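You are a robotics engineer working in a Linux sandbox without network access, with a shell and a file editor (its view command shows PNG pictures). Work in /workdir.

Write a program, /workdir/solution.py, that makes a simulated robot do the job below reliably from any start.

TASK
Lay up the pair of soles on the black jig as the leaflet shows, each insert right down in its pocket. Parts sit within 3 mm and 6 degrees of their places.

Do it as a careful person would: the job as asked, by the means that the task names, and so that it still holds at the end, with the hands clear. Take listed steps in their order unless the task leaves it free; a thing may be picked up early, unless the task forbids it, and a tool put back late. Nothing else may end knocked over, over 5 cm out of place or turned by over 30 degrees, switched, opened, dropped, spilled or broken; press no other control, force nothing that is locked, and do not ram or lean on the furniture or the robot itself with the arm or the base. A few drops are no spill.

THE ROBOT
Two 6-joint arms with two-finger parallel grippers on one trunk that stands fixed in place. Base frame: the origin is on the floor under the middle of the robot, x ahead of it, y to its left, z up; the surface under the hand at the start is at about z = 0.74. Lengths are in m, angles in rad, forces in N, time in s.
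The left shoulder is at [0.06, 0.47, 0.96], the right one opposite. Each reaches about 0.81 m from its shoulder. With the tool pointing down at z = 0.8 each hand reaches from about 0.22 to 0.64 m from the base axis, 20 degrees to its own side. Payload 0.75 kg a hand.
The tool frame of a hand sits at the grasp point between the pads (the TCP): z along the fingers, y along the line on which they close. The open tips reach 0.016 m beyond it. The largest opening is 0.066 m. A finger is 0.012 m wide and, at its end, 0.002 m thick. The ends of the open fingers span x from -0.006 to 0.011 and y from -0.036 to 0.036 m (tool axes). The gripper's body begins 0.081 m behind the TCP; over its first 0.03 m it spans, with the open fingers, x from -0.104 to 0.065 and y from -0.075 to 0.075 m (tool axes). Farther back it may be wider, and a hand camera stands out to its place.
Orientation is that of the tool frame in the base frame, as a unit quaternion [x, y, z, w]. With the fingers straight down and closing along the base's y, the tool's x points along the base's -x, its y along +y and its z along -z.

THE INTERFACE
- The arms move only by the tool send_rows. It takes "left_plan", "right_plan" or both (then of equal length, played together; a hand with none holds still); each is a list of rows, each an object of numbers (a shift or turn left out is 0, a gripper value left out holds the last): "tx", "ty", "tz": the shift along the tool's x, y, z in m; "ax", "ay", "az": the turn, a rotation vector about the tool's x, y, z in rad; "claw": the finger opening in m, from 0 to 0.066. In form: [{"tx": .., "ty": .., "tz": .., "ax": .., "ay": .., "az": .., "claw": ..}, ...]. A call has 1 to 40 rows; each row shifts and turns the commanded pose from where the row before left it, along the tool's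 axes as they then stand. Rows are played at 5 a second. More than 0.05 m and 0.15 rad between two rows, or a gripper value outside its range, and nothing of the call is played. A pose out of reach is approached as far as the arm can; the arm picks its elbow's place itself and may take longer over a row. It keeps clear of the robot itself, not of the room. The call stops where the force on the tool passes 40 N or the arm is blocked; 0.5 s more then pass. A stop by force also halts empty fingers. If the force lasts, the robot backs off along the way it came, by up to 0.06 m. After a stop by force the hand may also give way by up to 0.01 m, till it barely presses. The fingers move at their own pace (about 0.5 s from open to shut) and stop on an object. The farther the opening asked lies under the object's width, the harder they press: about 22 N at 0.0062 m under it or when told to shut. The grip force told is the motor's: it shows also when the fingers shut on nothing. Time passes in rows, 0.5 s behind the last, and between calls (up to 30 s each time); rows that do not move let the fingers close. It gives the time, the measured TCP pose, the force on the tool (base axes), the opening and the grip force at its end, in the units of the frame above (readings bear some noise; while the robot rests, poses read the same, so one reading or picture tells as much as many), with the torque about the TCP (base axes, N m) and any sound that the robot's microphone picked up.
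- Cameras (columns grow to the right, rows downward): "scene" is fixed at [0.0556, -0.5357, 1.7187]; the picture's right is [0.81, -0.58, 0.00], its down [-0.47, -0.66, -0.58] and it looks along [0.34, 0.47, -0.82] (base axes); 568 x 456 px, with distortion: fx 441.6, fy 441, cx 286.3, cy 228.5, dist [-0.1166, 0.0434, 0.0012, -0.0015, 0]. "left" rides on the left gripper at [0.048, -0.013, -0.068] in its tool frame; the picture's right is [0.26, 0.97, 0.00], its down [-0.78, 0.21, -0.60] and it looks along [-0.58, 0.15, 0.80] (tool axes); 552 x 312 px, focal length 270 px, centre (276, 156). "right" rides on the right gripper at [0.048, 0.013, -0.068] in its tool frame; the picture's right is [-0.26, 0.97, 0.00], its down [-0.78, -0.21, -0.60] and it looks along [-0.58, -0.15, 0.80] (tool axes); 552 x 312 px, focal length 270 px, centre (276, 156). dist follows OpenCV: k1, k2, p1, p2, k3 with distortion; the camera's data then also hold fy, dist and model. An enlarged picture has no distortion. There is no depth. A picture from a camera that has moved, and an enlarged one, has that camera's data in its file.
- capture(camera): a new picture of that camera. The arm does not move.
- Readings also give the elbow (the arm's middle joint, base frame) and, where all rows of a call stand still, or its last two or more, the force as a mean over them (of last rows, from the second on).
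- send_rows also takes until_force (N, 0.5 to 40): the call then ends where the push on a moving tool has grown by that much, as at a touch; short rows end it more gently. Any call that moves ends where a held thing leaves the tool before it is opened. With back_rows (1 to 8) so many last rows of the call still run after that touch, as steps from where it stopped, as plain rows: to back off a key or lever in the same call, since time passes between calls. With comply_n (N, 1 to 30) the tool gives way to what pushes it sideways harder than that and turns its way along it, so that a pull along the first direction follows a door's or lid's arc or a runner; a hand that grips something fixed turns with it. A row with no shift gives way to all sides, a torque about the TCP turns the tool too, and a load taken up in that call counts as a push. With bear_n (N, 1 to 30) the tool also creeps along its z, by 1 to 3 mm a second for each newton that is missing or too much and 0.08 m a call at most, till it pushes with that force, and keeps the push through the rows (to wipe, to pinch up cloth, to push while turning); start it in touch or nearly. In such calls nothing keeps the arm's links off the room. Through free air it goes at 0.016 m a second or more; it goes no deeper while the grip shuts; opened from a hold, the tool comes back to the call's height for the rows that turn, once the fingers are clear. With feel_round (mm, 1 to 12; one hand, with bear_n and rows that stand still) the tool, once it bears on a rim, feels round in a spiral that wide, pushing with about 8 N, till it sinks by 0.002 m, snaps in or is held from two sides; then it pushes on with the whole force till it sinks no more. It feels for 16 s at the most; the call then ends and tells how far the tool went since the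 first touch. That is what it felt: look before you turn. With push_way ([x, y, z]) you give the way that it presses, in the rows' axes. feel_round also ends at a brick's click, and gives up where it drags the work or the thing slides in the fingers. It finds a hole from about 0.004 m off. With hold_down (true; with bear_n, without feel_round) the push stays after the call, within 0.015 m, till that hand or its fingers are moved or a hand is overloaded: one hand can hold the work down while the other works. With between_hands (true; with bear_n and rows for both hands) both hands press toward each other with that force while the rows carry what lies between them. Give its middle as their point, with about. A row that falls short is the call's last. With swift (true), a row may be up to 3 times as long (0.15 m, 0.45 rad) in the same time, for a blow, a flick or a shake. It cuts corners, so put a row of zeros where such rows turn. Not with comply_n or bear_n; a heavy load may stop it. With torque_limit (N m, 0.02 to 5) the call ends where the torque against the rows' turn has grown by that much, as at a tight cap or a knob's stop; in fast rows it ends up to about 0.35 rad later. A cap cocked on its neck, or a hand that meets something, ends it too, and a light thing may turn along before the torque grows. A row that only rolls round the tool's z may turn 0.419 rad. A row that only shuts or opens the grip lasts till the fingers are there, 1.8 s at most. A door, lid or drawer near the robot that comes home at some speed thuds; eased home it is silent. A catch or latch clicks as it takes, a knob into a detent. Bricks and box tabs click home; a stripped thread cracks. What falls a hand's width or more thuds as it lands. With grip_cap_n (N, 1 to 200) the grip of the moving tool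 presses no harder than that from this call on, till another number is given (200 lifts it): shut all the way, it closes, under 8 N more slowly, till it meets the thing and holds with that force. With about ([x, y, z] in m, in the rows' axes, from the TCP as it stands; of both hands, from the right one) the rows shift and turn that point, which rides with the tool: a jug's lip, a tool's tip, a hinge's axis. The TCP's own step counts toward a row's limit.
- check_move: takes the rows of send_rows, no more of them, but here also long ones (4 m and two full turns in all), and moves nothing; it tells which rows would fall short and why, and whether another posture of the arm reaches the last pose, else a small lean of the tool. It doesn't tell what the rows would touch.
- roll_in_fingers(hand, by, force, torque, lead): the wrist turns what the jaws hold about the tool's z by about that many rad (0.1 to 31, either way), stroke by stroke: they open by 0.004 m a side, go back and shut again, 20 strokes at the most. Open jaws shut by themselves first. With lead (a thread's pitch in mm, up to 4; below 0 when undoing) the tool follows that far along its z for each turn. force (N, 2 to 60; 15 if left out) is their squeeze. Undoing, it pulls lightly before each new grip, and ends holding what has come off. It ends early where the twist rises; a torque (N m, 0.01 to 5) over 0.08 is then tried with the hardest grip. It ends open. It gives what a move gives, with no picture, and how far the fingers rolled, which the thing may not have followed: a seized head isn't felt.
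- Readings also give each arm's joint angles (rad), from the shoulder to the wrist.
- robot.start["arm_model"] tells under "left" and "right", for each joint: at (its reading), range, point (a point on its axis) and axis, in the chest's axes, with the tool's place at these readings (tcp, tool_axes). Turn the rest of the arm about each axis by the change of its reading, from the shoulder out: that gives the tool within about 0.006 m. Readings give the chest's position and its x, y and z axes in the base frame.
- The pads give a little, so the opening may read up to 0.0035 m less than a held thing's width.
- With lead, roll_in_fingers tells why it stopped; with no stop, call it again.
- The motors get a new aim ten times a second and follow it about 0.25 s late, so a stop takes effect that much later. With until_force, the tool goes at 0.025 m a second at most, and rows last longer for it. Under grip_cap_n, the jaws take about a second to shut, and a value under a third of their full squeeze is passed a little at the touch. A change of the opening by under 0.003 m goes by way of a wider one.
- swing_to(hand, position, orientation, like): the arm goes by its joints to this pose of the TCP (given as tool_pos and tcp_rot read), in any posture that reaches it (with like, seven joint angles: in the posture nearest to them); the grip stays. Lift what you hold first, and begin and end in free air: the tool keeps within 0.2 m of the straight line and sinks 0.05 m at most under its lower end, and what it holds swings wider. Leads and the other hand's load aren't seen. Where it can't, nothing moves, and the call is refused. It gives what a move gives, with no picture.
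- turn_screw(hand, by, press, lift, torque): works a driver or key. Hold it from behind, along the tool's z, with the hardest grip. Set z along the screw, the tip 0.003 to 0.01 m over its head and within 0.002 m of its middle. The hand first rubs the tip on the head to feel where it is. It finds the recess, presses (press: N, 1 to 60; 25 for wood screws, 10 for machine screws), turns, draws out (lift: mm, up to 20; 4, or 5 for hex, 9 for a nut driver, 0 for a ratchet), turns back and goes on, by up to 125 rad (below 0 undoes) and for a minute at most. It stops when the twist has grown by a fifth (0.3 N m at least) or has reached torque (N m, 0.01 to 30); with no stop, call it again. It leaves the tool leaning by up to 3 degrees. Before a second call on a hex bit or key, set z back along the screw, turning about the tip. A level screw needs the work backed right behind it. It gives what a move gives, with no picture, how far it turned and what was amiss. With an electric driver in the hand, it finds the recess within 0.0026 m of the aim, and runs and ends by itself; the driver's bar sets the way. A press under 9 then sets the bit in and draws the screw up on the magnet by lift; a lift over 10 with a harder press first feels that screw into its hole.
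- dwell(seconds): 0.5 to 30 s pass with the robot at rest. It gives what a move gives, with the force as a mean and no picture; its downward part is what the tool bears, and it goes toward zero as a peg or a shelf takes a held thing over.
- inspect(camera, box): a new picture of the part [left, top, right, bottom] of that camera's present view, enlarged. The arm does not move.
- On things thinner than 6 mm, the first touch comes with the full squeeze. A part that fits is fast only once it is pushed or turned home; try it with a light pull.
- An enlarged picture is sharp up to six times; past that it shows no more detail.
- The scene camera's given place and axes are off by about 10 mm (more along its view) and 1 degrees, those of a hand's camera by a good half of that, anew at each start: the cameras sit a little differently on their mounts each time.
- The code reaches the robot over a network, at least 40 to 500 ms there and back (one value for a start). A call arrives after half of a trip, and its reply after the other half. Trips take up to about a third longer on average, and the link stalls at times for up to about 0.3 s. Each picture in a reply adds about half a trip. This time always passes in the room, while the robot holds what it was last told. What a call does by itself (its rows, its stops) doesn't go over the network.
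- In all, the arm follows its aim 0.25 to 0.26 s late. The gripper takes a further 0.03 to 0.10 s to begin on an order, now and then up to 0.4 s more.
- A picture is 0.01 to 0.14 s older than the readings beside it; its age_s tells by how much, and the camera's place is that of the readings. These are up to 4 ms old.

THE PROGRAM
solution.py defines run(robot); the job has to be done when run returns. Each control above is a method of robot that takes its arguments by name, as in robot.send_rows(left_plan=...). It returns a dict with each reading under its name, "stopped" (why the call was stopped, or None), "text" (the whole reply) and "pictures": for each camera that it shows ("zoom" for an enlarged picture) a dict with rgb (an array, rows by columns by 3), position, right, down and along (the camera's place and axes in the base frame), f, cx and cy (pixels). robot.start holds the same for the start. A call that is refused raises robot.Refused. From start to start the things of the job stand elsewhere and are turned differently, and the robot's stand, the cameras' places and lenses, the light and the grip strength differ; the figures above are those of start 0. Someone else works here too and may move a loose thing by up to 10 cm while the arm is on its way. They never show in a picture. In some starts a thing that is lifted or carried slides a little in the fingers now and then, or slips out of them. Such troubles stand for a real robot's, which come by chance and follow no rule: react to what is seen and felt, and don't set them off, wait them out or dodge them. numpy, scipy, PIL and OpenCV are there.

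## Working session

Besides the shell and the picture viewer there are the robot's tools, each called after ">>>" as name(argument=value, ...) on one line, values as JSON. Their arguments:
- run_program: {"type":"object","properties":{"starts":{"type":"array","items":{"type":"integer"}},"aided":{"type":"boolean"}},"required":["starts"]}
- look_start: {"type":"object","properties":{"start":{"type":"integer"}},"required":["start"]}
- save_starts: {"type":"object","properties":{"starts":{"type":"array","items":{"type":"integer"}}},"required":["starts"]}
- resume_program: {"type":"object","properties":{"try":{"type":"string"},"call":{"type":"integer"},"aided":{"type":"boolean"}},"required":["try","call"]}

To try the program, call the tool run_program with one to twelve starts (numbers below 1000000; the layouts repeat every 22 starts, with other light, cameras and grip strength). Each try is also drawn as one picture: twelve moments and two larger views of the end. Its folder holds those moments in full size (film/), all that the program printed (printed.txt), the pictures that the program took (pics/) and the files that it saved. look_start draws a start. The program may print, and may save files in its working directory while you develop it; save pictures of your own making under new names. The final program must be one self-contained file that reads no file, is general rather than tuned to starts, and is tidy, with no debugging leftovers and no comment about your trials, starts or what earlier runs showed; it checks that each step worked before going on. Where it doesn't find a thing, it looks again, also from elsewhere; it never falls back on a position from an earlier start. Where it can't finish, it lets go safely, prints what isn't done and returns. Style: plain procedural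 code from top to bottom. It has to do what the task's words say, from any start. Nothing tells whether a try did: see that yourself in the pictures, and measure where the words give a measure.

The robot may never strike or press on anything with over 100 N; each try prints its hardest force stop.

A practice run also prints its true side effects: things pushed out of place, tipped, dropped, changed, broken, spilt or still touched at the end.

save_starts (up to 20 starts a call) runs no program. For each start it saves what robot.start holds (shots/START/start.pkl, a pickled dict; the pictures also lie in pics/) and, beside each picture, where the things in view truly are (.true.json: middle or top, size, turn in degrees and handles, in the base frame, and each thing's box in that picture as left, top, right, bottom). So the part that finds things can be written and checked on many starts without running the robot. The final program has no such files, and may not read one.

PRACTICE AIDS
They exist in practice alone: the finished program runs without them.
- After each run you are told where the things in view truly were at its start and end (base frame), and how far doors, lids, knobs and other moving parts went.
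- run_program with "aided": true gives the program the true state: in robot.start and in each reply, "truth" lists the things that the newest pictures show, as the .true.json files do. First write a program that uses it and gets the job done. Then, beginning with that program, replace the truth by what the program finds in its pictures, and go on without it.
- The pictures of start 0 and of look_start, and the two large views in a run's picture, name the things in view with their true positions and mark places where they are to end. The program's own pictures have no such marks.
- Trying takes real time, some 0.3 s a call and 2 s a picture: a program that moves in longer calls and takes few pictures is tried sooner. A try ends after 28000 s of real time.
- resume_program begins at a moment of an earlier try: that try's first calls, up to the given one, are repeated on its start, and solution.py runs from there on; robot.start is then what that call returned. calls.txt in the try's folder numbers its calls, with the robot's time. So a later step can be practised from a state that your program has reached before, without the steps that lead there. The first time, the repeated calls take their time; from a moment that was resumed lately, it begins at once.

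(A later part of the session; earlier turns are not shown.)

```bash
cd /workdir && cat src/e_world.py src/f_plan.py
```

```text
# ---------------------------------------------------------------- where the parts are

CELL = 2 * MM
JIG_TOP = TABLE + JIG_SIZE[2]
# The robot's platform ends at FRONT and is so high; tall things stand behind BACK.
FRONT, PLATFORM, BACK = 0.2, 0.835, 0.68
WORK_AREA = (0.23, 0.74, -0.58, 0.52)
# An insert's colour against the table's, in logarithms: its least and greatest brightness, blue
# over red and green over grey, and by how much each may stray beyond that.
TINTS = {"cushion": ((-1.3, 0.25, 0.25), (0.5, 0.6, 0.65), (0.2, 0.1, 0.1)),
         "shank": ((-1.4, 0.24, -0.045), (-0.1, 0.34, -0.015), (0.12, 0.022, 0.022)),
         "pad": ((-1.1, -1.75, 0.03), (0, -0.85, 0.14), (0.2, 0.2, 0.1))}


def kind_of(name):
    return name.split()[-1]


def looks_of(name):
    return [SHAPES[name]] + [SHANK_ON_DARK] * (name == "shank")


def tilt_of(matrix):
    return np.arccos(np.clip(matrix[..., 2, 2], -1, 1))


def leeway(name, shift, height, tilt, turn):
    """How far a part's pose may be from the expected one. Only so much of it can be seen."""
    if name not in INSERTS:
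        return np.array((shift, shift, height, tilt / 2, tilt, turn, FIXED))
    return np.array((shift, shift, height, FIXED, tilt if name == "shank" else FIXED,
                     FIXED if name == "cushion" else turn, 0.5 * MM))


def locate(name, expected, spread, pictures, reaches=(20, 14, 10, 6, 4, 2.5, 2)):
    """The best fit of a part near an expected pose."""
    fits = [track(thing, expected, spread, pictures, reaches) for thing in looks_of(name)]
    return max(fits, key=lambda fit: fit["fit"])


def note_table_colour(hand, pictures):
    pixels = np.vstack([image[valid] for image, valid in
                        (top_view(picture, BENCH, TABLE, 2 * CELL) for picture in pictures)])
    brightness = pixels.mean(axis=1)
    light = brightness > 0.7 * np.percentile(brightness, 80)
    arms[hand]["table"] = np.median(pixels[light], axis=0)


def shades(pictures, box, height):
    """The pictures merged on a level plane, as logarithms of colour over the table's colour."""
    layers = []
    for picture in pictures:
        image, valid = top_view(picture, box, height, CELL)
        shade = np.log((image + 1) / arms[picture["hand"]]["table"])
        layers.append(np.where(valid[..., None], np.float32(shade), np.float32(9)))
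    layers = np.sort(layers, axis=0)
    count = np.sum(layers < 9, axis=0, keepdims=True)
    middle = [np.take_along_axis(layers, np.maximum(count - k, 0) // 2, axis=0)[0] for k in (0, 1)]
    return np.mean(middle, axis=0), count[0, ..., 0] > 0


def bell(*deviations):
    return np.exp(-0.5 * np.sum(np.hstack(deviations) ** 2))


def likeness(name, picture, colour):
    """How well a colour in a picture suits an insert, from 0 to 1."""
    shade = np.log((colour + 1) / arms[picture["hand"]]["table"])
    tint = np.array((shade.mean(), shade[2] - shade[0], shade[1] - shade.mean()))
    least, greatest, spread = TINTS[name]
    return bell((tint - np.clip(tint, least, greatest)) / spread)


def coloured_like(name, place, pictures):
    """Whether a part's colour shows at a place. Only a shank's edges don't tell that."""
    points = np.c_[SHAPES[name]["outline"] * 0.6, SHAPES[name]["height"]]
    for picture in pictures if name == "shank" else ():
        pixels = project(picture, apply(inverse(camera_of(picture)) @ place, points))[None]
        colours = sample(picture["rgb"], pixels)[sample(clear_view(picture), pixels) > 0.5]
        if len(colours) and likeness(name, picture, np.median(colours, axis=0)) > 0.25:
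            return True
    return name != "shank"


def patches(picture):
    """The outline and the colour of each small, evenly coloured patch of a picture."""
    if "patches" not in picture:
        picture["patches"], mask = [], clear_view(picture)
        smooth = cv2.GaussianBlur(np.log(np.float32(picture["rgb"]) + 20), (0, 0), 0.8)
        slope = np.sqrt(np.square(np.gradient(smooth, axis=(0, 1))).mean(axis=3).sum(axis=0))
        for level in (0.008, 0.012, 0.018, 0.027, 0.04, 0.06):
            _, labels, stats, _ = cv2.connectedComponentsWithStats(
                np.uint8(slope < level) & mask, connectivity=4)
            for label in np.flatnonzero((stats[:, 4] > 100) & (stats[:, 4] < 30000)):
                x, y, wide, high, _ = stats[label]
                window = np.s_[y:y + high, x:x + wide]
                inside = labels[window] == label
                rims, _ = cv2.findContours(
                    np.uint8(inside), cv2.RETR_EXTERNAL, cv2.CHAIN_APPROX_NONE)
                picture["patches"].append((max(rims, key=len)[:, 0] + (x, y),
                                           np.median(picture["rgb"][window][inside], axis=0)))
    return picture["patches"]


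def on_plane(picture, pixels, plane):
    """Where pixels lie in the x-y plane of a pose, in mm; None if that is too far off."""
    camera = inverse(plane) @ camera_of(picture)
    rays = np.c_[(pixels - picture["middle"]) / picture["focus"], np.ones(len(pixels))]
    rays = rays @ camera[:3, :3].T
    if rays[:, 2].max() < -0.3:
        return np.float32((camera[:2, 3] - rays[:, :2] / rays[:, 2:] * camera[2, 3]) / MM)


def insert_candidates(name, picture, base):
    """(Score, pose) of the patches that have an insert's colour and, at this height, its size."""
    long, wide, radius, height = INSERTS[name]
    fullness = 1 - (4 - np.pi) * radius ** 2 / (long * wide)
    top, found = pose((0, 0, base + height)), []
    for rim, colour in patches(picture):
        score = likeness(name, picture, colour)
        points = on_plane(picture, rim, top) if score > 0.05 else None
        if points is None:
            continue
        middle, sides, angle = cv2.minAreaRect(points)
        angle += 90 * ((sides[0] < sides[1]) != (long < wide))
        short = np.sort((long, wide)) / MM - np.sort(sides)
        filled = cv2.contourArea(points) / (np.prod(sides) + 1) / fullness
        score *= bell((short - 4) / (4, 5), max(0.95 - filled, 0) / 0.12)
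        if score > 0.05:
            found.append((score, pose((*np.multiply(middle, MM), base), (0, 0, np.radians(angle)))))
    return sorted(found, key=lambda each: -each[0])


def gap(first, second):
    """How far two places are apart, seen from above."""
    return length(first[:2, 3] - second[:2, 3])


def shows(picture, place):
    pixel = project(picture, apply(inverse(camera_of(picture)), place[None, None, :3, 3]))
    return sample(clear_view(picture), pixel).item() > 0.5


def search_insert(name, pictures, box, base):
    """(Score, pose) of the places in a box where the pictures agree on an insert at this height."""
    sightings, found = [insert_candidates(name, picture, base) for picture in pictures], []
    spread = leeway(name, 0.005, 0.002, 0.2, 0.2)
    for _, guess in sorted(itertools.chain(*sightings), key=lambda each: -each[0]):
        inside = np.all((guess[:2, 3] > box[::2]) & (guess[:2, 3] < box[1::2]))
        if not inside or len(found) > 7 or any(gap(guess, place) < 0.008 for _, place in found):
            continue
        votes = []
        for picture, seen in zip(pictures, sightings):
            near = [each for each in seen if gap(guess, each[1]) < 0.008]
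            if near:
                fit = locate(name, near[0][1], spread, [picture], (6, 4, 3, 2))
                votes.append(np.sqrt(near[0][0]) * fit["fit"])
            elif shows(picture, guess):
                votes.append(0)
        found.append((np.sqrt((max(votes) + 2 * sum(votes)) / (2 * len(votes) + 1.5)), guess))
    return found


def search_sole(name, pictures, box, base):
    """(Score, pose) of whatever looks like such a sole lying at this height in a box."""
    found = []
    for score, guess in candidates(SHAPES[name], pictures, box, base, 2 * CELL, 3):
        fits = [locate(name, guess, LYING, [picture], (6, 4, 3, 2)) for picture in pictures]
        shares = [fit["fit"] * min(1, fit["seen"] / 0.5) for fit in fits]
        found.append((score * max(shares), fits[np.argmax(shares)]["pose"]))
    return found


def jig_box():
    x, y = world["jig"][:2, 3]
    return x - 0.17, x + 0.17, y - 0.16, y + 0.16


def on_jig(place, margin=0):
    return np.all(np.abs(between(world["jig"], place)[:2]) < JIG_SIZE[:2] / 2 + margin)


def cells(points):
    index = np.int32((points[..., :2] - BENCH[::2]) / CELL)
    return tuple(np.moveaxis(np.clip(index, 0, np.subtract(world["ground"].shape, 1)), -1, 0))


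def lying_parts():
    return [part for part in world["parts"] if part["pose"] is not None]


def map_ground(pictures):
    """Note the heights of bench and jig, and of clutter: all that isn't bare table or a part."""
    shade, seen = shades(pictures, BENCH, TABLE)
    world["ground"] = ground = np.full(seen.shape, TABLE)
    parts = np.zeros(seen.shape, bool)
    for part in lying_parts():
        parts[cells(apply(part["pose"], SHAPES[part["name"]]["surface"]))] = True
    bare = seen & (np.ptp(shade, axis=2) < 0.13) & (shade.mean(axis=2) > -0.35)
    bare = ndimage.binary_opening(bare, np.ones((5, 5))) | ndimage.binary_dilation(parts, None, 6)
    bare = ndimage.binary_closing(bare, np.ones((5, 5)))
    x = BENCH[0] + CELL * np.indices(seen.shape)[0]
    world["clutter"] = TABLE + ~bare * np.where(seen & (x > BACK), 0.2, 0.011)
    world["clutter"][cells(apply(world["jig"], SHAPES["jig"]["surface"]))] = TABLE
    ground[x < FRONT] = PLATFORM
    ground[cells(apply(world["jig"], SHAPES["jig"]["surface"]))] = JIG_TOP
    pin = rounded_outline(0, 0, 0, margin=5 * MM)
    for side in FEET.values():
        for middle in (RIGHT_PINS - (0, NEST_SPACING / 2)) * (1, side):
            points = np.c_[middle + np.vstack([pin, pin / 2, pin / 9]), np.zeros(3 * len(pin))]
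            ground[cells(apply(world["jig"], points))] = JIG_TOP + PIN_HEIGHT


def relief(without):
    """The heights of the bench with all the parts but one."""
    heights = world["ground"].copy()
    for part in lying_parts():
        if part is not without:
            points = apply(part["pose"], SHAPES[part["name"]]["surface"])
            np.maximum.at(heights, cells(points), points[:, 2])
    return heights


def covers_point(part, point, margin=0):
    """Whether a point lies over or under a part."""
    local = apply(inverse(part["pose"]), np.array([point]))[0, :2] / MM
    outline = np.float32(SHAPES[part["name"]]["outline"] / MM)
    return cv2.pointPolygonTest(outline, tuple(local), True) > -margin / MM


def soles_under(part, point):
    return [other for other in lying_parts() if other is not part
            and other["name"] not in INSERTS and covers_point(other, point)]


def floor_under(part, place):
    """The height of what a part in this place lies on."""
    tops = [other["pose"][2, 3] + np.median(SHAPES[other["name"]]["surface"][:, 2])
            for other in soles_under(part, place[:3, 3])]
    return max(tops + [JIG_TOP if on_jig(place) else TABLE])


def twins_of(part):
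    return [other for other in lying_parts()
            if other is not part and kind_of(other["name"]) == kind_of(part["name"])]


def likeliest(part, pictures, box, least=0.3):
    """The best place for a part that these pictures show, other parts and false finds apart."""
    name, ranked = part["name"], [(least, None)]
    for level in (TABLE, JIG_TOP, JIG_TOP + 0.02):
        if name in INSERTS:
            found = search_insert(name, pictures, box, level)
        else:
            found = search_sole(name, pictures, box if level == TABLE else jig_box(), level)
        for score, place in found:
            if not any(covers_point(twin, place[:3, 3], 0.01) for twin in twins_of(part)):
                doubts = sum(gap(place, ghost) < 0.012 for ghost in part["ghosts"])
                afloat = abs(level - floor_under(part, place))
                ranked.append((score * 0.6 ** (doubts + afloat / 0.015), place))
    note("likeliest", name, sorted([round(float(r[0]), 2) for r in ranked])[::-1][:4], [r[1] is not None and r[1][:3, 3] for r in sorted(ranked, key=lambda r: -r[0])[:1]])
    return max(ranked, key=lambda each: each[0])[1]


# ---------------------------------------------------------------- getting about

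CRUISE = TABLE + 0.07
FINGERTIP = np.array((0.002, 0, 0.0155))
# Outer corners of the hand camera and of the gripper's body, in the tool frame.
HOUSING = MM * np.array([(x, y, z) for x, half, z in (
    (67, 30, -55), (30, 75, -81), (-30, 75, -81), (-70, 25, -90), (-100, 25, -94), (-110, 25, -115))
    for y in (-half, 0, half)])


def hand_points(width):
    corners = finger_corners(width)
    tips = [corners[:, 0] + share * (corners[:, 1] - corners[:, 0])
            for share in (0, 0.07, 0.15, 0.27, 0.45, 0.7, 1)]
    return np.vstack([np.reshape(tips, (-1, 3)), corners[:, 2:].reshape(-1, 3), HOUSING])


def body_points(hand):
    """Points of the hand and of what it holds."""
    points, load = hand_points(OPEN), arms[hand]["load"]
    if load is None:
        return points
    outline = SHAPES[load["name"]]["outline"][::4]
    return np.vstack([points, apply(inverse(load["grip"]), np.c_[outline, np.zeros(len(outline))])])


def nearest_joints(hand, tool, near):
    """Allowed joints that come closest to a pose without a full turn of the wrist."""
    slack = np.array((0.08, 0.08, 0.3, 0.08, 0.08, 0.08))
    return np.clip(near + wrapped(joints_for(hand, tool) - near), LOWEST - slack, HIGHEST + slack)


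def slopes(hand, joints):
    """How the tool shifts and turns with each joint."""
    frames = links(hand, joints)
    axes = np.stack([frames[i][..., :3, axis] for i, axis in enumerate((2, 1, 1, 0, 1, 0))], -1)
    levers = np.stack([(frames[-1] - frame)[..., :3, 3] for frame in frames[:-1]], -1)
    return np.cross(axes, levers, axis=-2), axes


def route(hand, start, goal):
    """Joint waypoints above all that lies about, clear of the leaflet, with a load kept level."""
    share = np.linspace(0, 1, 17)[:, None]
    path = straight = start + share * (goal - start)
    first, last = tool_pose(hand, np.array([start, goal]))
    places = first[:3, 3] + share * (last - first)[:3, 3]
    body, load = body_points(hand), arms[hand]["load"]
    back = np.maximum(np.maximum(apply(first, body)[:, 0].max() - 0.15 * share[:, 0], BACK),
                      apply(last, body)[:, 0].max() - 0.15 * (1 - share[:, 0]))
    for turn in range(14):
        tools = tool_pose(hand, path)
        points = apply(tools, body)
        if turn > 2:
            floor = np.where(points[..., 0] < FRONT + 0.02, PLATFORM + 0.035, CRUISE)
            places[:, 2] += 0.7 * np.maximum(floor - points[..., 2], 0).max(axis=1)
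            places[:, 0] -= 0.7 * np.maximum(points[..., 0].max(axis=1) - back, 0)
        shifts, turns = slopes(hand, path)
        rows, misses = [shifts / 0.01, np.tile(np.eye(6) / 0.4, (len(path), 1, 1))], [
            (places - tools[:, :3, 3]) / 0.01, (straight - path) / 0.4]
        if load:
            up = tools[:, :3, :3] @ load["grip"][2, :3]
            rows.append(turns[:, :2] / 0.15)
            misses.append(np.cross(up, (0, 0, 1))[:, :2] / 0.15)
        step = np.linalg.pinv(np.hstack(rows)) @ np.hstack(misses)[..., None]
        bend = path - straight + np.clip(0.7 * step[..., 0], -0.2, 0.2)
        bend[[0, -1]] = 0
        bend[:, 3:] = ndimage.gaussian_filter1d(bend[:, 3:], 0.8, axis=0, mode="nearest")
        path = np.clip(straight + bend, np.minimum(LOWEST, straight), np.maximum(HIGHEST, straight))
    return [*path[1:-1], goal]


def column(hand, joints):
    """Joint waypoints from a posture straight up to the height for travel."""
    tool = tool_pose(hand, joints)
    climb = CRUISE - apply(tool, body_points(hand))[:, 2].min()
    return [nearest_joints(hand, raised(tool, height), joints)
            for height in np.linspace(0, max(climb, 0), 4)]


def travel(hand, tool, claw=None):
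    """Go up, over and down to a pose. Tells whether the hand got there."""
    arm, goal = arms[hand], joints_for(hand, tool)
    if not allowed(goal, -0.08):
        note("not allowed", hand, goal)
        return False
    up, down = column(hand, arm["aim"]), column(hand, goal)[::-1]
    legs = [(up, 0.5), (route(hand, up[-1], down[0]), 0.8 if arm["load"] else 1), (down, 0.4)]
    return move(hand, legs, claw=claw)


def glide(hand, shift, turn=(0, 0, 0), pace=0.2):
    """Shift and turn the tool's aim a little, in the bench's axes."""
    aim = tool_pose(hand, arms[hand]["aim"])
    aim = pose(aim[:3, 3] + shift, turn) @ pose(-aim[:3, 3]) @ aim
    return move(hand, [([nearest_joints(hand, aim, arms[hand]["aim"])], pace)])


def way_to(hand, tool):
    return tool[:3, 3] - tool_pose(hand)[:3, 3]


def on_slope(hand, tool, height):
    """A pose on a slanting way down to another, along which every joint turns one way only.

    Friction then holds the joints back by the same amount all along."""
    joints = joints_for(hand, tool)
    out, side, up = spin(2, joints[0])[:3, :3].T
    rolls = [joints_for(hand, pose(5 * MM * way) @ tool)[3] - joints[3] for way in (up, side)]
    slant = 0.36 * np.sin(joints[2] / 2) * out + np.copysign(0.3, np.prod(rolls)) * side
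    return pose(height * up + max(height - 5.5 * MM, 0) * slant) @ tool


def poise(hand, tool):
    """Go to the upper part of the slope down to a pose."""
    first, second = (nearest_joints(hand, on_slope(hand, tool, height), arms[hand]["aim"])
                     for height in (0.055, 0.026))
    return move(hand, [([first], 0.5), ([second], 0.2)])


def home_in(hand, tool):
    """Come down the slope to just over a pose, making up for the lag on the way."""
    turn = Rotation.from_matrix(tool[:3, :3] @ tool_pose(hand)[:3, :3].T).as_rotvec()
    for step, goal in enumerate(MM * np.array((14, 7, 2, 2, 2))):
        height = -way_to(hand, tool)[2]
        if step > 2 and height < 4.5 * MM:
            break
        goal = max(goal, height / 2 - 2 * MM)
        if not glide(hand, way_to(hand, on_slope(hand, tool, goal)), turn * (step == 0)):
            return False
    return True


def rise(hand, height):
    """Lift the hand; the shoulder goes first, since friction holds it back the longest."""
    ahead = np.array((0, -0.012, 0, 0, 0, 0))
    path = [nearest_joints(hand, raised(tool_pose(hand), up), arms[hand]["joints"]) + ahead
            for up in (4 * MM, height / 2, height)]
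    return move(hand, [(path[:1], 0.2), (path[1:], 0.4)])


# ---------------------------------------------------------------- choosing grips

# The leans of the fingers, and the angles at which they may be set on a shank, with their costs.
LEANS = {-0.15: 0.8, 0.1: 0.25, 0.3: 0.05, 0.42: 0, 0.52: 0.03, 0.61: 0.3, 0.7: 0.65, 0.77: 4}
SKEWS = {0: 0, -0.35: 7, 0.35: 7, -0.7: 8, 0.7: 8, -1: 10, 1: 10}
# How high above a part's underside the fingertips take it.
TIP_HEIGHT = {"outsole": 4 * MM, "midsole": 10 * MM, "cushion": 5.5 * MM,
              "shank": 2.3 * MM, "pad": 4 * MM}


def grips_of(name):
    """All grips on a part: the hand, the tool's pose in the part's frame, the width, a cost,
    and a further cost of setting the part into its place with that grip."""
    kind = kind_of(name)
    if kind == "cushion":
        pinches = [((0, 0), 0, 0, 0)]
    elif kind == "shank":
        pinches = [((x * MM, 0), 0, abs(x) / 10, 4 * (abs(x) > 15))
                   for x in (0, -7, 7, -15, 15, -20, 20)]
    elif kind == "pad":
        pinches = [((0, 0), np.radians(angle), cost, 8 * cost) for angle, cost in (
            (0, 0), (90, 0), (28, 0.6), (152, 0.6), (45, 1), (135, 1), (60, 1.2), (120, 1.2))]
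    else:
        side = FEET[name.split()[0]]
        waist = (-31.8 * MM, -7.8 * MM * side)
        pinches = [(waist, turn - 0.037 * side, 0, 0) for turn in (0, np.pi)]
    grips = []
    for (middle, heading, cost, slack), lean, hand in itertools.product(pinches, LEANS, HANDS):
        tool = pointing(heading, lean, True)
        tips = apply(pose((*middle, TIP_HEIGHT[kind]), (0, 0, heading)),
                     MM * np.array([(7 * lean - 2, 0, 3.5 * abs(lean))]))[0]
        tool[:3, 3] = tips - tool[:3, :3] @ FINGERTIP
        outline = (SHAPES[name]["outline"] - middle) @ spin(2, heading)[:2, :2]
        width = np.ptp(outline[np.abs(outline[:, 0]) < 5 * MM, 1])
        grips.append({"hand": hand, "tool": tool, "hold": (hand, middle, heading), "width": width,
                      "opening": min(width + 10 * MM, OPEN), "swing": np.eye(4),
                      "cost": cost + LEANS[lean], "slack": slack})
    return grips


def askew(grip, skew):
    """A grip on a shank that is set on at an angle; the shank swings into line as it shuts."""
    hand, middle, heading = grip["hold"]
    swing = pose((*middle, 0)) @ spin(2, skew) @ inverse(pose((*middle, 0)))
    span = (grip["width"] + 12 * MM * abs(np.sin(skew))) / np.cos(skew)
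    if abs(middle[0]) + span / 2 * abs(np.sin(skew)) < 23 * MM:
        return dict(grip, tool=swing @ grip["tool"], hold=(hand, middle, heading + skew),
                    opening=min(span + 10 * MM, OPEN), swing=swing)


def alike(name, places):
    """All the poses in which a part looks as it does in these."""
    turns = SHAPES[name]["turns"]
    return places[..., None, :, :] @ spin(2, np.arange(turns) * 2 * np.pi / turns)


def grip_costs(grip, places, heights):
    """How awkward a grip is on a part in these poses; infinite where it can't be had."""
    hand, tools = grip["hand"], places.reshape(-1, 4, 4) @ grip["tool"]
    joints = joints_for(hand, np.array([tools, raised(tools, 0.07)]), exact=False)
    room = np.minimum(joints - LOWEST, HIGHEST - joints).min(axis=0)
    costs = np.sum(np.maximum(1 - room / (0.1, 0.1, 0.3, 0.2, 0.3, 0.15), 0) ** 2, axis=1) * 3
    costs[room.min(axis=1) < 0] = np.inf
    if heights is not None:
        possible = np.isfinite(costs)
        points = apply(tools[possible], hand_points(grip["opening"]))
        margins = np.where(np.arange(points.shape[1]) < 56, 0.5 * MM, 6 * MM)
        overlap = (heights[cells(points)] + margins - points[..., 2]).max(axis=1, initial=0)
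        costs[possible] += np.minimum(overlap, 0.012) / MM * 1.5
    return costs.reshape(places.shape[:-2])


def free_spots(name, heights, jig_too):
    """Poses in which a part can be laid down clear of everything."""
    thing, small = SHAPES[name], name in INSERTS
    yaws = np.arange(0, 2 * np.pi / thing["turns"] - 0.01, np.pi / 12)
    outline = thing["outline"][::2]
    margin = 18 * MM if small else 7 * MM
    grown = outline + margin * normals(outline)
    grown = np.c_[grown, np.zeros(len(grown))]
    points = np.vstack([grown * share for share in (1, 0.8, 0.6, 0.4, 0.15)])
    spots = []
    for level, box, step in [(TABLE, (0.29, 0.63, -0.5, 0.45), 0.02 if small else 0.03)] + [
            (JIG_TOP, jig_box(), 0.02 if small else 0.01)] * jig_too:
        bearing = np.abs(heights - level) < MM
        clear = ndimage.binary_erosion(heights < level + MM, iterations=2)
        for x, y in itertools.product(np.arange(*box[:2], step), np.arange(*box[2:], step)):
            if bearing[cells(np.array((x, y)))]:
                places = pose((x, y, level)) @ spin(2, yaws)
                under = cells(apply(places, points))
                borne = bearing[under].mean(axis=1) > 0.85
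                spots.extend(places[borne & clear[under].all(axis=1)])
    return np.reshape(spots, (-1, 4, 4))


def way_to_take(part, grip, heights):
    """The easiest way to get a grip on a part: its cost, the grip as set on, the part's pose."""
    starts, ways = alike(part["name"], part["pose"]), []
    for skew in SKEWS if part["name"] == "shank" else (0,):
        first = askew(grip, skew) if skew else grip
        if first:
            costs = grip_costs(first, starts, heights) + SKEWS[skew]
            for failed, start in part["failed"]:
                if failed["hold"] == first["hold"]:
                    same = length(between(start, starts)[:, 3:]) < 0.5
                    costs += same * (1 + np.allclose(failed["tool"], first["tool"]))
            ways.append((costs.min(), first, starts[costs.argmin()]))
    return min(ways, key=lambda way: way[0])


def obstacles(part):
    return np.maximum(relief(part), world["clutter"])


def plan(part, target, clearing=False):
    """The next carry toward a target: grip, where it takes the part and where it leaves it.

    Where no grip serves at both ends, the part is laid down on the way and taken anew."""
    name, grips, heights = part["name"], grips_of(part["name"]), obstacles(part)
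    wider, ends = ndimage.maximum_filter(heights, 3), alike(name, target)
    ways = [way_to_take(part, grip, wider) for grip in grips]
    taking = np.array([way[0] for way in ways])
    leaving = np.array([grip_costs(grip, ends, None) + grip["cost"] for grip in grips])
    leaving += [[grip["slack"]] for grip in grips]
    to_go = leaving.min(axis=1)
    totals = taking + to_go + (np.inf if clearing else 0)
    best = totals.argmin()
    end = ends[leaving[best].argmin()], True
    if totals[best] > 4:
        places = free_spots(name, heights, jig_too=not clearing)
        spots = alike(name, places)
        at_spots = np.array([grip_costs(grip, spots, wider) + grip["cost"] / 2 for grip in grips])
        there = at_spots.min(axis=2)
        detour = 4 + 3 * (length(places[:, :2, 3] - part["pose"][:2, 3])
                          + length(places[:, :2, 3] - target[:2, 3]))
        for _ in range(2):
            onward = (there + to_go[:, None]).min(axis=0)
            by_spot = there + np.minimum(onward, 20 if clearing else np.inf) + detour
            to_go = np.minimum(to_go, by_spot.min(axis=1, initial=np.inf))
        by_spot += taking[:, None]
        if by_spot.min(initial=np.inf) < totals[best]:
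            best, spot = np.unravel_index(by_spot.argmin(), by_spot.shape)
            totals[best], end = by_spot.min(), (spots[spot, at_spots[best, spot].argmin()], False)
    note("plan", name, grips[best]["hand"], f"cost {totals[best]:.1f} take {taking[best]:.1f} hold {ways[best][1]['hold'][1][0]*1000:.0f} {ways[best][1]['hold'][2]:.2f} lean {np.arccos(-grips[best]['tool'][2, 2]):.2f}", end[1], end[0][:3, 3], round(yaw_of(end[0]), 2))
    if np.isfinite(totals[best]):
        return *ways[best][1:], *end
```

```bash
cd /workdir && cat src/g_handle.py
```

```text
# ---------------------------------------------------------------- looking at parts

def look_at(name, expected, pictures):
    """Where a part lies, seen from close by, or None. If pictures disagree, the last one counts."""
    spread = leeway(name, 0.02, 0.008, 0.15, 0.3)
    fits = [locate(name, expected, spread, pictures)]
    tilt = inverse(flat(expected, expected[2, 3])) @ expected
    for picture in pictures if name in INSERTS else ():
        near = [nearest_alike(name, place, expected) @ tilt
                for _, place in insert_candidates(name, picture, expected[2, 3])
                if gap(place, expected) < 0.03]
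        fits += [locate(name, place, spread, pictures, (10, 6, 4, 2.5, 2)) for place in near[:1]]
    note("  look", name, len(pictures), [(round(fit["fit"], 2), round(fit["seen"], 2), coloured_like(name, fit["pose"], pictures)) for fit in fits])
    fits = [fit for fit in fits if fit["fit"] > 0.55 and fit["seen"] > 0.25 * len(pictures)
            and coloured_like(name, fit["pose"], pictures)]
    if fits:
        return max(fits, key=lambda fit: fit["fit"])["pose"]
    return look_at(name, expected, pictures[1:]) if len(pictures) > 1 else None


def use(hand):
    """Get the other hand out of the way."""
    if world.get("busy", hand) != hand:
        park(world["busy"])
    world["busy"] = hand


def views_of(point, hand, distance, spread):
    """Pictures of a place from either side of it."""
    use(hand)
    pictures, way = [], point[:2] - arms[hand]["shoulder"][:2]
    turns = np.array([pointing(np.arctan2(way[1], way[0]) + turn, lean, True)
                      for turn in (0, -0.3, 0.3) for lean in (0.45, 0.55, 0.3, 0.7, 0.1)])
    for side in (-spread, spread):
        tools = pose((*(side * way[::-1] * (-1, 1) / length(way)), 0)) @ viewpoint(
            hand, point, distance, turns)
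        tools = tools[allowed(joints_for(hand, tools), 0.05)]
        if len(tools) and travel(hand, tools[0], OPEN):
            pictures.append(photo(hand))
    return pictures


def nearer_hand(point):
    return HANDS[int(point[1] < 0)]


def propped(part, place):
    """Whether a part in this pose is a shank that doesn't lie flat on its floor."""
    return part["name"] == "shank" and (
        tilt_of(place) > 0.08 or place[2, 3] > floor_under(part, place) + 2.5 * MM)


def face_width(picture, top):
    """How wide a shank's top face looks in the x-y plane of this pose; 0 if it isn't seen."""
    widths = []
    for rim, _ in patches(picture):
        points = on_plane(picture, rim, top)
        if points is not None and np.all(np.abs(points) < (42, 20)) and np.ptp(points[:, 0]) > 45:
            widths.append(MM * cv2.contourArea(points) / np.ptp(points[:, 0]))
    return np.median([width for width in widths if width > 3 * MM] or 0)


def gauge_roll(part):
    """Measure how a propped shank leans sideways: it looks wider from the side that it faces."""
    place, hand = part["pose"], nearer_hand(part["pose"][:3, 3])
    use(hand)
    world["tag"] = "gauge"
    turns = np.array([pointing(heading, lean, ahead) for heading in np.arange(12) * np.pi / 6
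                      for lean in (0.1, 0.3) for ahead in (0, 1)])
    tools, pictures = viewpoint(hand, place[:3, 3], 0.17, turns), []
    empty = {"hand": hand, "tool": np.eye(4), "opening": OPEN}
    costs = grip_costs(empty, tools, obstacles(None) + 0.02)
    across = (inverse(flat(place, TABLE)) @ tools @ arms[hand]["mount"])[:, 1, 3]
    for side in (-1, 1):
        if travel(hand, tools[np.argmin(costs - side * across / 0.02)], OPEN):
            pictures.append(photo(hand))
    top = place @ pose((0, 0, INSERTS["shank"][3]))
    widths = [face_width(picture, top) for picture in pictures]
    if len(widths) == 2 and all(widths):
        cameras = apply(inverse(top), np.array([camera_of(each)[:3, 3] for each in pictures]))
        slant = np.diff(cameras[:, 1] / cameras[:, 2]).item()
        place = place @ spin(0, (widths[0] - widths[1]) / (14 * MM) * slant / (slant ** 2 + 0.3))
        fit = track(SHANK_WITH_WALLS, place, leeway("shank", 0.005, 0.004, 0.15, 0.1), pictures)
        part["pose"] = fit["pose"] if fit["fit"] > 0.55 else place
        note("  gauge", widths, slant, fit["fit"], np.round(between(flat(place, TABLE), part["pose"]) * 1000), truth_of(part))


def find(part):
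    """Look for a part round where it was last, and then all over the bench."""
    world["tag"] = "find"
    if part["last seen"] is not None:
        x, y = np.clip(part["last seen"][:2], (0.3, -0.5), (0.64, 0.45))
        pictures = views_of(np.array((x, y, TABLE)), nearer_hand((x, y)), 0.3, 0.05)
        if pictures:
            box = max(x - 0.16, WORK_AREA[0]), x + 0.16, y - 0.2, y + 0.2
            part["pose"] = likeliest(part, pictures, box)
    for shift, least in ((0.03, 0.25), (-0.03, 0.15)):
        if part["pose"] is None:
            pictures = []
            for hand in HANDS:
                use(hand)
                pictures += survey(hand, shift)
            part["pose"] = likeliest(part, pictures, WORK_AREA, least)
    return part["pose"] is not None


def lose(part, point):
    part.update({"pose": None, "last seen": point, "failed": []})


# ---------------------------------------------------------------- taking and laying parts

# How far over its seat a part's underside first meets the pins or the rim of its recess.
ENTRY = {"outsole": 10 * MM, "midsole": 13 * MM, "cushion": 11.2 * MM,
         "shank": 6.4 * MM, "pad": 8.6 * MM}
# How high the pins' foot or the rim lies over the seat where the fingers come down.
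LEDGE = {"outsole": 0, "midsole": 10.6 * MM, "cushion": 10.6 * MM,
         "shank": 5.2 * MM, "pad": 7.9 * MM}
SETTLED = np.array((0.001, 0.001, FIXED, FIXED, FIXED, 0.005, FIXED))
PROUD = 1.4 * MM
# The cost of a grip beyond which the fingers would come down on something else.
HEMMED_IN = 13
DOWN = np.array((0, 0, -1))


def aside(hand, tool, distance, height):
    """A pose higher up and shifted across the fingers, toward the hand's shoulder."""
    across = tool[:2, 1] / length(tool[:2, 1])
    side = np.sign(across @ (arms[hand]["shoulder"] - tool[:3, 3])[:2])
    return pose((*(distance * side * across), height)) @ tool


def tips_height(tool, width):
    return apply(tool, finger_corners(width)[:, 0])[..., 2].min()


def holds(hand):
    return abs(arms[hand]["width"] - arms[hand]["load"]["width"] + 1.5 * MM) < 5 * MM


def held_pose(hand, joints=None):
    return tool_pose(hand, joints) @ inverse(arms[hand]["load"]["grip"])


def let_go(hand, height=0.03):
    """Open the fingers and draw the hand up. Off a midsole they must clear its outsole too."""
    arm = arms[hand]
    sole = arm["load"] and arm["load"]["name"] not in INSERTS
    send(hand, [{"claw": OPEN if sole else min(arm["width"] + 7 * MM, OPEN)}, {"tx": 0.0}])
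    arm["load"] = None
    rise(hand, height)


def on_edge(hand):
    """Whether the hand holds an insert by its faces."""
    name = arms[hand]["load"]["name"]
    return name in INSERTS and abs(arms[hand]["width"] + 1 * MM - INSERTS[name][3]) < 2.5 * MM


def handy_spot(part, hand, tool):
    """A free spot of the table for a part with this grip, or else the place where it came from."""
    heights = obstacles(part)
    spots = np.array([*free_spots(part["name"], heights, jig_too=False), part["pose"]])
    spots = alike(part["name"], spots).reshape(-1, 4, 4)
    grip = {"hand": hand, "tool": tool, "opening": min(arms[hand]["width"] + 0.02, OPEN)}
    costs = grip_costs(grip, spots, heights) + [3 * gap(spot, held_pose(hand))
                                                + 20 * on_jig(spot) for spot in spots]
    return spots[costs.argmin()]


def dropped(part, hand):
    """Whether the part has left the fingers or turned on its edge in them; it is then lost.

    On its edge it is let go just over the table, leaning so that it comes to lie flat."""
    if holds(hand):
        return False
    note("  DROPPED", arms[hand]["width"])
    if on_edge(hand):
        load = arms[hand]["load"]
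        lean = 0.45 * np.cross(load["grip"][:3, 1], DOWN)
        tool = pose((0, 0, load["width"] / 2 + 4 * MM), lean) @ load["grip"]
        travel(hand, handy_spot(part, hand, tool) @ tool)
    lose(part, held_pose(hand)[:3, 3])
    let_go(hand)
    return True


def lower(hand, tool, entry):
    """Come down to a pose, the last part of the way straight."""
    if home_in(hand, raised(tool, entry)):
        for _ in range(3):
            if way_to(hand, tool)[2] < -0.8 * MM:
                glide(hand, DOWN * -way_to(hand, tool)[2])


def straddle(hand, tool, entry):
    """Bring the open fingers down round a part, anew if they come out beside their place."""
    aim = tool
    for tolerance in MM * np.array((2, 3, 4.5)):
        lower(hand, aim, entry)
        miss = way_to(hand, tool)
        note("  down", -miss * 1000)
        if miss[2] > -2 * MM and length(miss[:2]) < tolerance:
            return True
        rise(hand, 0.03)
        if miss[2] <= -2 * MM:
            break
        aim = pose((*(0.7 * miss[:2]), 0)) @ aim
        poise(hand, raised(aim, entry))
    note("  blocked", miss * 1000)
    return False


def take(part, grip, place):
    """Look at a part, grip it and lift it. Tells whether the hand holds it."""
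    name, hand, arm = part["name"], grip["hand"], arms[grip["hand"]]
    use(hand)
    part["failed"].append((grip, place))
    if not travel(hand, aside(hand, place @ grip["tool"], 0.04, 0.085), OPEN):
        return False
    world["tag"] = "take far"
    pictures = [photo(hand)]
    seen = look_at(name, place, pictures)
    if seen is not None:
        entry = SHAPES[name]["height"].mean() - TIP_HEIGHT[kind_of(name)] + 1 * MM
        poise(hand, raised(pose((*(seen - place)[:2, 3], 0)) @ place @ grip["tool"], entry))
        world["tag"] = "take near"
        pictures.append(photo(hand))
        seen = look_at(name, seen, pictures)
    if seen is None or any(gap(twin["pose"], seen) < 6 * MM for twin in twins_of(part)):
        part["ghosts"].append(place)
        lose(part, place[:3, 3])
        return False
    note("    seen", between(place, seen) * 1000, f"z {seen[2,3]:.4f}")
    part["pose"] = seen = flat(seen, seen[2, 3]) if tilt_of(seen) < 0.06 else seen
    moved = between(place, seen)
    if (length(moved[:3]) > 0.012 or length(moved[3:]) > 0.15
            or propped(part, seen) > propped(part, place)):
        note("  moved", moved * 1000)
        part["failed"].pop()
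        return False

    tool, heights = seen @ grip["tool"], relief(part)
    if grip_costs(grip, seen, heights) > HEMMED_IN:
        note("  hemmed in", grip_costs(grip, seen, heights))
        return False
    tips = apply(tool, finger_corners(grip["opening"])[:, 0]).reshape(-1, 3)
    tool = raised(tool, np.clip(np.max(heights[cells(tips)] - tips[:, 2]), 0, entry - 2 * MM))
    send(hand, [{"claw": float(grip["opening"])}])
    if not straddle(hand, tool, entry):
        return False
    send(hand, [{"claw": 0.0}, {"tx": 0.0}])
    arm["load"] = {"name": name, "width": grip["width"],
                   "grip": inverse(seen @ grip["swing"]) @ tool_pose(hand)}
    note("  gripped", -way_to(hand, tool) * 1000, f"width {arm['width']*1000:.1f} of {grip['width']*1000:.1f}")
    if holds(hand):
        rise(hand, 0.03)
    if not holds(hand) and not on_edge(hand):
        note("  NOT HELD", arm["width"])
        let_go(hand)
        return False
    part["failed"] = []
    return not dropped(part, hand)


def weigh_grip(hand):
    """Take a picture and measure in it how the part sits in the fingers."""
    picture, load = photo(hand), arms[hand]["load"]
    expected = held_pose(hand)
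    fit = locate(load["name"], expected, leeway(load["name"], 0.005, 0.001, 0.06, 0.1), [picture])
    note("  held", f"fit {fit['fit']:.2f} seen {fit['seen']:.2f}", between(expected, fit["pose"]) * 1000)
    if fit["fit"] > 0.5:
        load["grip"] = inverse(fit["pose"]) @ tool_pose(hand)
    return dict(picture, covers=[(SHAPES[load["name"]], held_pose(hand))])


def lay_down(part, hand, spot):
    """Carry the part to a free spot and leave it there. Tells whether it got there."""
    load = arms[hand]["load"]
    travel(hand, raised(spot, 0.045) @ load["grip"])
    if dropped(part, hand):
        return False
    world["tag"] = "lay"
    weigh_grip(hand)
    if poise(hand, raised(spot, 2 * MM) @ load["grip"]):
        home_in(hand, raised(spot, 2 * MM) @ load["grip"])
    for _ in range(2):
        height = held_pose(hand)[2, 3] - spot[2, 3]
        if height > 1 * MM and holds(hand):
            glide(hand, DOWN * (min(height, 6 * MM) + 1 * MM))
    if dropped(part, hand):
        return False
    note("  laid", between(spot, held_pose(hand)) * 1000)
    part["pose"] = flat(held_pose(hand), spot[2, 3])
    let_go(hand)
    return True


def base_of(name, foot):
    """What a part is laid on."""
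    below = {"outsole": "jig", "midsole": "outsole"}.get(kind_of(name), "midsole")
    return world["board"] if below == "jig" else world["laid"][below, foot]


def seat_of(name, foot):
    """Where a part belongs."""
    side = FEET[foot]
    if name in INSERTS:
        offset = POCKETS[name] * (1, side, 1)
    elif kind_of(name) == "midsole":
        offset = (0, 0, OUTSOLE_FLOOR)
    else:
        offset = (0, -side * NEST_SPACING / 2, JIG_SIZE[2])
    return base_of(name, foot)["pose"] @ pose(offset)


def sight_base(name, foot, pictures):
    """Measure where the thing under a part's seat is. Tells whether to go on relying on it."""
    base = base_of(name, foot)
    thing = SHAPES[base["name"]]
    if name in INSERTS:
        thing = midsole_shape(foot, [kind for kind in POCKETS if (kind, foot) not in world["laid"]])
    elif base is world["board"]:
        laid = [(SHAPES[part["name"]], part["pose"]) for part in world["laid"].values()]
        pictures = [dict(picture, covers=picture["covers"] + laid) for picture in pictures]
    fit = track(thing, base["pose"], SETTLED, pictures, (8, 5, 3, 2))
    note("  seat", f"fit {fit['fit']:.2f} seen {fit['seen']:.2f}", between(base["pose"], fit["pose"]) * 1000)
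    if fit["fit"] > 0.65:
        base["pose"] = fit["pose"]
    elif fit["seen"] > 0.1 and base["checks left"] > 0:
        base["astray"] = True
    return not base["astray"]


def nearest_alike(name, place, near):
    """Of the poses in which a part looks as it does in this one, the nearest to another."""
    if name == "cushion":
        return place @ spin(2, yaw_of(inverse(place) @ near))
    options = alike(name, place)
    return options[length(between(near, options)[:, 3:]).argmin()]


def insert(part, hand, foot, seat):
    """Carry the part over its seat, line it up by sight, lower it in and let go.

    Tells whether it was let go there. If the seat is not as it should be, it is put away."""
    name, kind, load = part["name"], kind_of(part["name"]), arms[hand]["load"]
    world["tag"] = "insert"
    travel(hand, aside(hand, seat @ load["grip"], 0.04 if name in INSERTS else 0.08, 0.07))
    if dropped(part, hand):
        return False
    pictures = [weigh_grip(hand)]
    for tolerance in MM * np.array((0.7, 0.8, 0.9, 1.1, 1.4, np.inf)):
        poise(hand, raised(seat, ENTRY[kind]) @ load["grip"])
        if dropped(part, hand):
            return False
        pictures = [pictures[0], weigh_grip(hand)]
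        if not sight_base(name, foot, pictures):
            lay_down(part, hand, handy_spot(part, hand, load["grip"]))
            return False
        seat = pose((*part["allowance"], 0)) @ nearest_alike(name, seat_of(name, foot), seat)
        home_in(hand, raised(seat, ENTRY[kind]) @ load["grip"])
        note("  over", between(seat, held_pose(hand)) * 1000)
        if length(between(seat, held_pose(hand))[:2]) < tolerance:
            break
        rise(hand, 0.02)
    depth = max(LEDGE[kind] - tips_height(load["grip"], arms[hand]["width"]), 0)
    if holds(hand):
        glide(hand, DOWN * (held_pose(hand)[2, 3] - seat[2, 3] - depth + 1.5 * MM), pace=0.1)
        note("  in", between(seat, held_pose(hand)) * 1000, f"depth {depth*1000:.1f}")
    if dropped(part, hand):
        return False
    part["pose"] = nearest_alike(name, seat_of(name, foot), seat)
    let_go(hand)
    return True


# ---------------------------------------------------------------- seating parts

def pressing_point(name, foot):
    """Where the fingertips press on a part that lies in its place."""
    if name in INSERTS:
        point = 0, 0, INSERTS[name][3]
    elif kind_of(name) == "outsole":
        point = -0.032, -0.008 * FEET[foot], OUTSOLE_FLOOR
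    else:
        point = -0.032, 0.008 * FEET[foot], midsole_top(-0.032)
    return apply(seat_of(name, foot), np.array([point]))[0]


def fingertips_at(tool, point):
    """A tool pose, shifted so that the lowest edge of the shut fingertips is at a point."""
    tips = apply(tool, finger_corners(0)[:, 0]).reshape(-1, 3)
    return pose(point - tips[tips[:, 2] < tips[:, 2].min() + 1.5 * MM].mean(axis=0)) @ tool


def reach_for(point, way=None):
    """An easy hand and tool pose for a point, if possible with the fingers closing along a way."""
    places, grips = alike("cushion", pose(point)), grips_of("cushion")
    costs = np.array([grip_costs(grip, places, None) + grip["cost"]
                      + 2 * (grip["hand"] != world["busy"]) for grip in grips])
    rolls = [joints_for(grip["hand"], places @ grip["tool"], exact=False)[:, 5]
             - arms[grip["hand"]]["joints"][5] for grip in grips]
    costs += 0.1 * np.abs(rolls)
    if way is not None:
        costs += 15 * (1 - np.abs(places[:, :3, 1] @ way))
    best, heading = np.unravel_index(costs.argmin(), costs.shape)
    use(grips[best]["hand"])
    return grips[best]["hand"], fingertips_at(places[heading] @ grips[best]["tool"], point)


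def press(hand, tool):
    """Press down with the shut fingertips. Tells how high over this pose they came to rest."""
    travel(hand, on_slope(hand, tool, 0.055), claw=0)
    poise(hand, tool)
    for height in (0.014, 0.007):
        glide(hand, way_to(hand, on_slope(hand, tool, height)))
    glide(hand, way_to(hand, raised(tool, -0.005)), pace=0.1)
    if way_to(hand, tool)[2] < -0.8 * MM:
        glide(hand, DOWN * 0.004, pace=0.1)
    note("  pressed", -way_to(hand, tool) * 1000, world["reply"][hand + "_ft_force"])
    height = -way_to(hand, tool)[2]
    rise(hand, 0.04)
    return height


def nudge(point, way):
    """Push along a way, just past a point, with one finger: by closing the hand a little."""
    hand, tool = reach_for(point + 0.022 * way, way)
    closing = tool[:3, 1] * np.sign(tool[:3, 1] @ way)
    tool = fingertips_at(tool, point + 0.0225 * closing)
    travel(hand, on_slope(hand, tool, 0.06), claw=OPEN)
    poise(hand, raised(tool, 6 * MM))
    lower(hand, tool, 6 * MM)
    note("  nudge", hand, way, closing, -way_to(hand, tool) * 1000)
    send(hand, [{"claw": width} for width in (0.06, 0.054, 0.048, 0.044, 0.04, 0.04, 0.04)])
    note("  nudged", arms[hand]["width"], -way_to(hand, tool) * 1000)
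    let_go(hand)


def overhang(name, foot, pictures):
    """How far an insert stands out over each point of its pocket's rim; not a number if unseen."""
    rim, layers = pocket_rim(name, foot, SHAPES[name]["colour"][0], hole=False), []
    outward = np.cross(rim["along"], (0, 0, 1))
    for picture in pictures:
        sight_base(name, foot, [picture])
        in_camera = inverse(camera_of(picture)) @ base_of(name, foot)["pose"]
        points, pixels, across, _, found = match_edges(
            rim, in_camera, picture, clear_view(picture), 16)
        here, beyond = (project(picture, apply(in_camera, points + k * outward)) for k in (0, MM))
        out, per_mm = (np.sum((each - here) * across, axis=1) for each in (pixels, beyond))
        layers.append(np.ma.masked_array(MM * out / per_mm, ~found))
    return np.ma.mean(np.ma.stack(layers), axis=0).filled(np.nan)


def look_down(hand, tool, height):
    """Two pictures from so high over a pose of the tool, from either side of it."""
    pictures = []
    world["tag"] = "check"
    for side in (0.03, -0.03):
        goal = nearest_joints(hand, aside(hand, tool, side, height), arms[hand]["aim"])
        move(hand, [([goal], 0.6)], claw=OPEN)
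        pictures.append(photo(hand))
    return pictures


def seat_sole(part, foot):
    """Press a sole home; if it has missed its place, aim against that miss the next time.

    Tells whether it lies flat in its place."""
    name, seat = part["name"], seat_of(part["name"], foot)
    rim = np.c_[SHAPES[name]["outline"], SHAPES[name]["height"]]
    hand, tool = reach_for(pressing_point(name, foot))
    travel(hand, raised(tool, 0.07), OPEN)
    for pressed in (False, True):
        if pressed:
            press(hand, tool)
        pictures = look_down(hand, tool, 0.11)
        part["pose"] = look_at(name, seat, pictures)
        if part["pose"] is None:
            lose(part, seat[:3, 3])
            return False
        off = apply(part["pose"], rim) - apply(seat, rim)
        note("  CHECK", name, pressed, f"side {length(off[:, :2]).max()*1000:.1f} up {off[:, 2].max()*1000:.1f} mean {off[:, 2].mean()*1000:.1f}", truth_of(part))
        if length(off[:, :2]).max() > 6 * MM or off[:, 2].max() > (4 if pressed else 14) * MM:
            miss = np.clip(off[:, :2].mean(axis=0), -2 * MM, 2 * MM)
            part["allowance"] = np.clip(part["allowance"] - 0.35 * miss, -2 * MM, 2 * MM)
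            return False
    part["pose"] = track(SHAPES[name], seat, 2 * SETTLED, pictures, (8, 5, 3, 2))["pose"]
    return True


def seat_insert(part, foot):
    """Press an insert home; where it rides on the rim, push it off that.

    Tells whether it is right down in its pocket."""
    name = part["name"]
    rim = pocket_rim(name, foot, BRIGHT, hole=False)
    for attempt in range(7):
        hand, tool = reach_for(pressing_point(name, foot))
        proud = press(hand, tool)
        pictures = look_down(hand, tool, 0.05)
        out = overhang(name, foot, pictures)
        near = np.mean(np.isfinite(out)) > 0.6
        out = ndimage.median_filter(np.nan_to_num(out, nan=-MM), 5, mode="wrap")
        note("  CHECK", name, foot, f"near {near} out {out.max()*1000:.1f} at {SHAPES[name]['outline'][out.argmax()]*1000} mean {out.mean()*1000:.1f} proud {proud*1000:.1f}", truth_of(part))
        empty = proud < -2 * PROUD or not coloured_like(name, seat_of(name, foot), pictures)
        if base_of(name, foot)["astray"] or empty or not near or out.max() > 7 * MM:
            break
        if proud < PROUD * (1 + attempt / 8) and out.max() < 1 * MM:
            return True
        base, worst = base_of(name, foot)["pose"], out.argmax()
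        nudge(apply(base, rim["top"])[worst] - DOWN * INSERTS[name][3] / 2,
              base[:3, :3] @ np.cross((0, 0, 1), rim["along"][worst]))
    part["pose"] = look_at(name, part["pose"], pictures)
    if part["pose"] is None:
        lose(part, seat_of(name, foot)[:3, 3])
    return False
```

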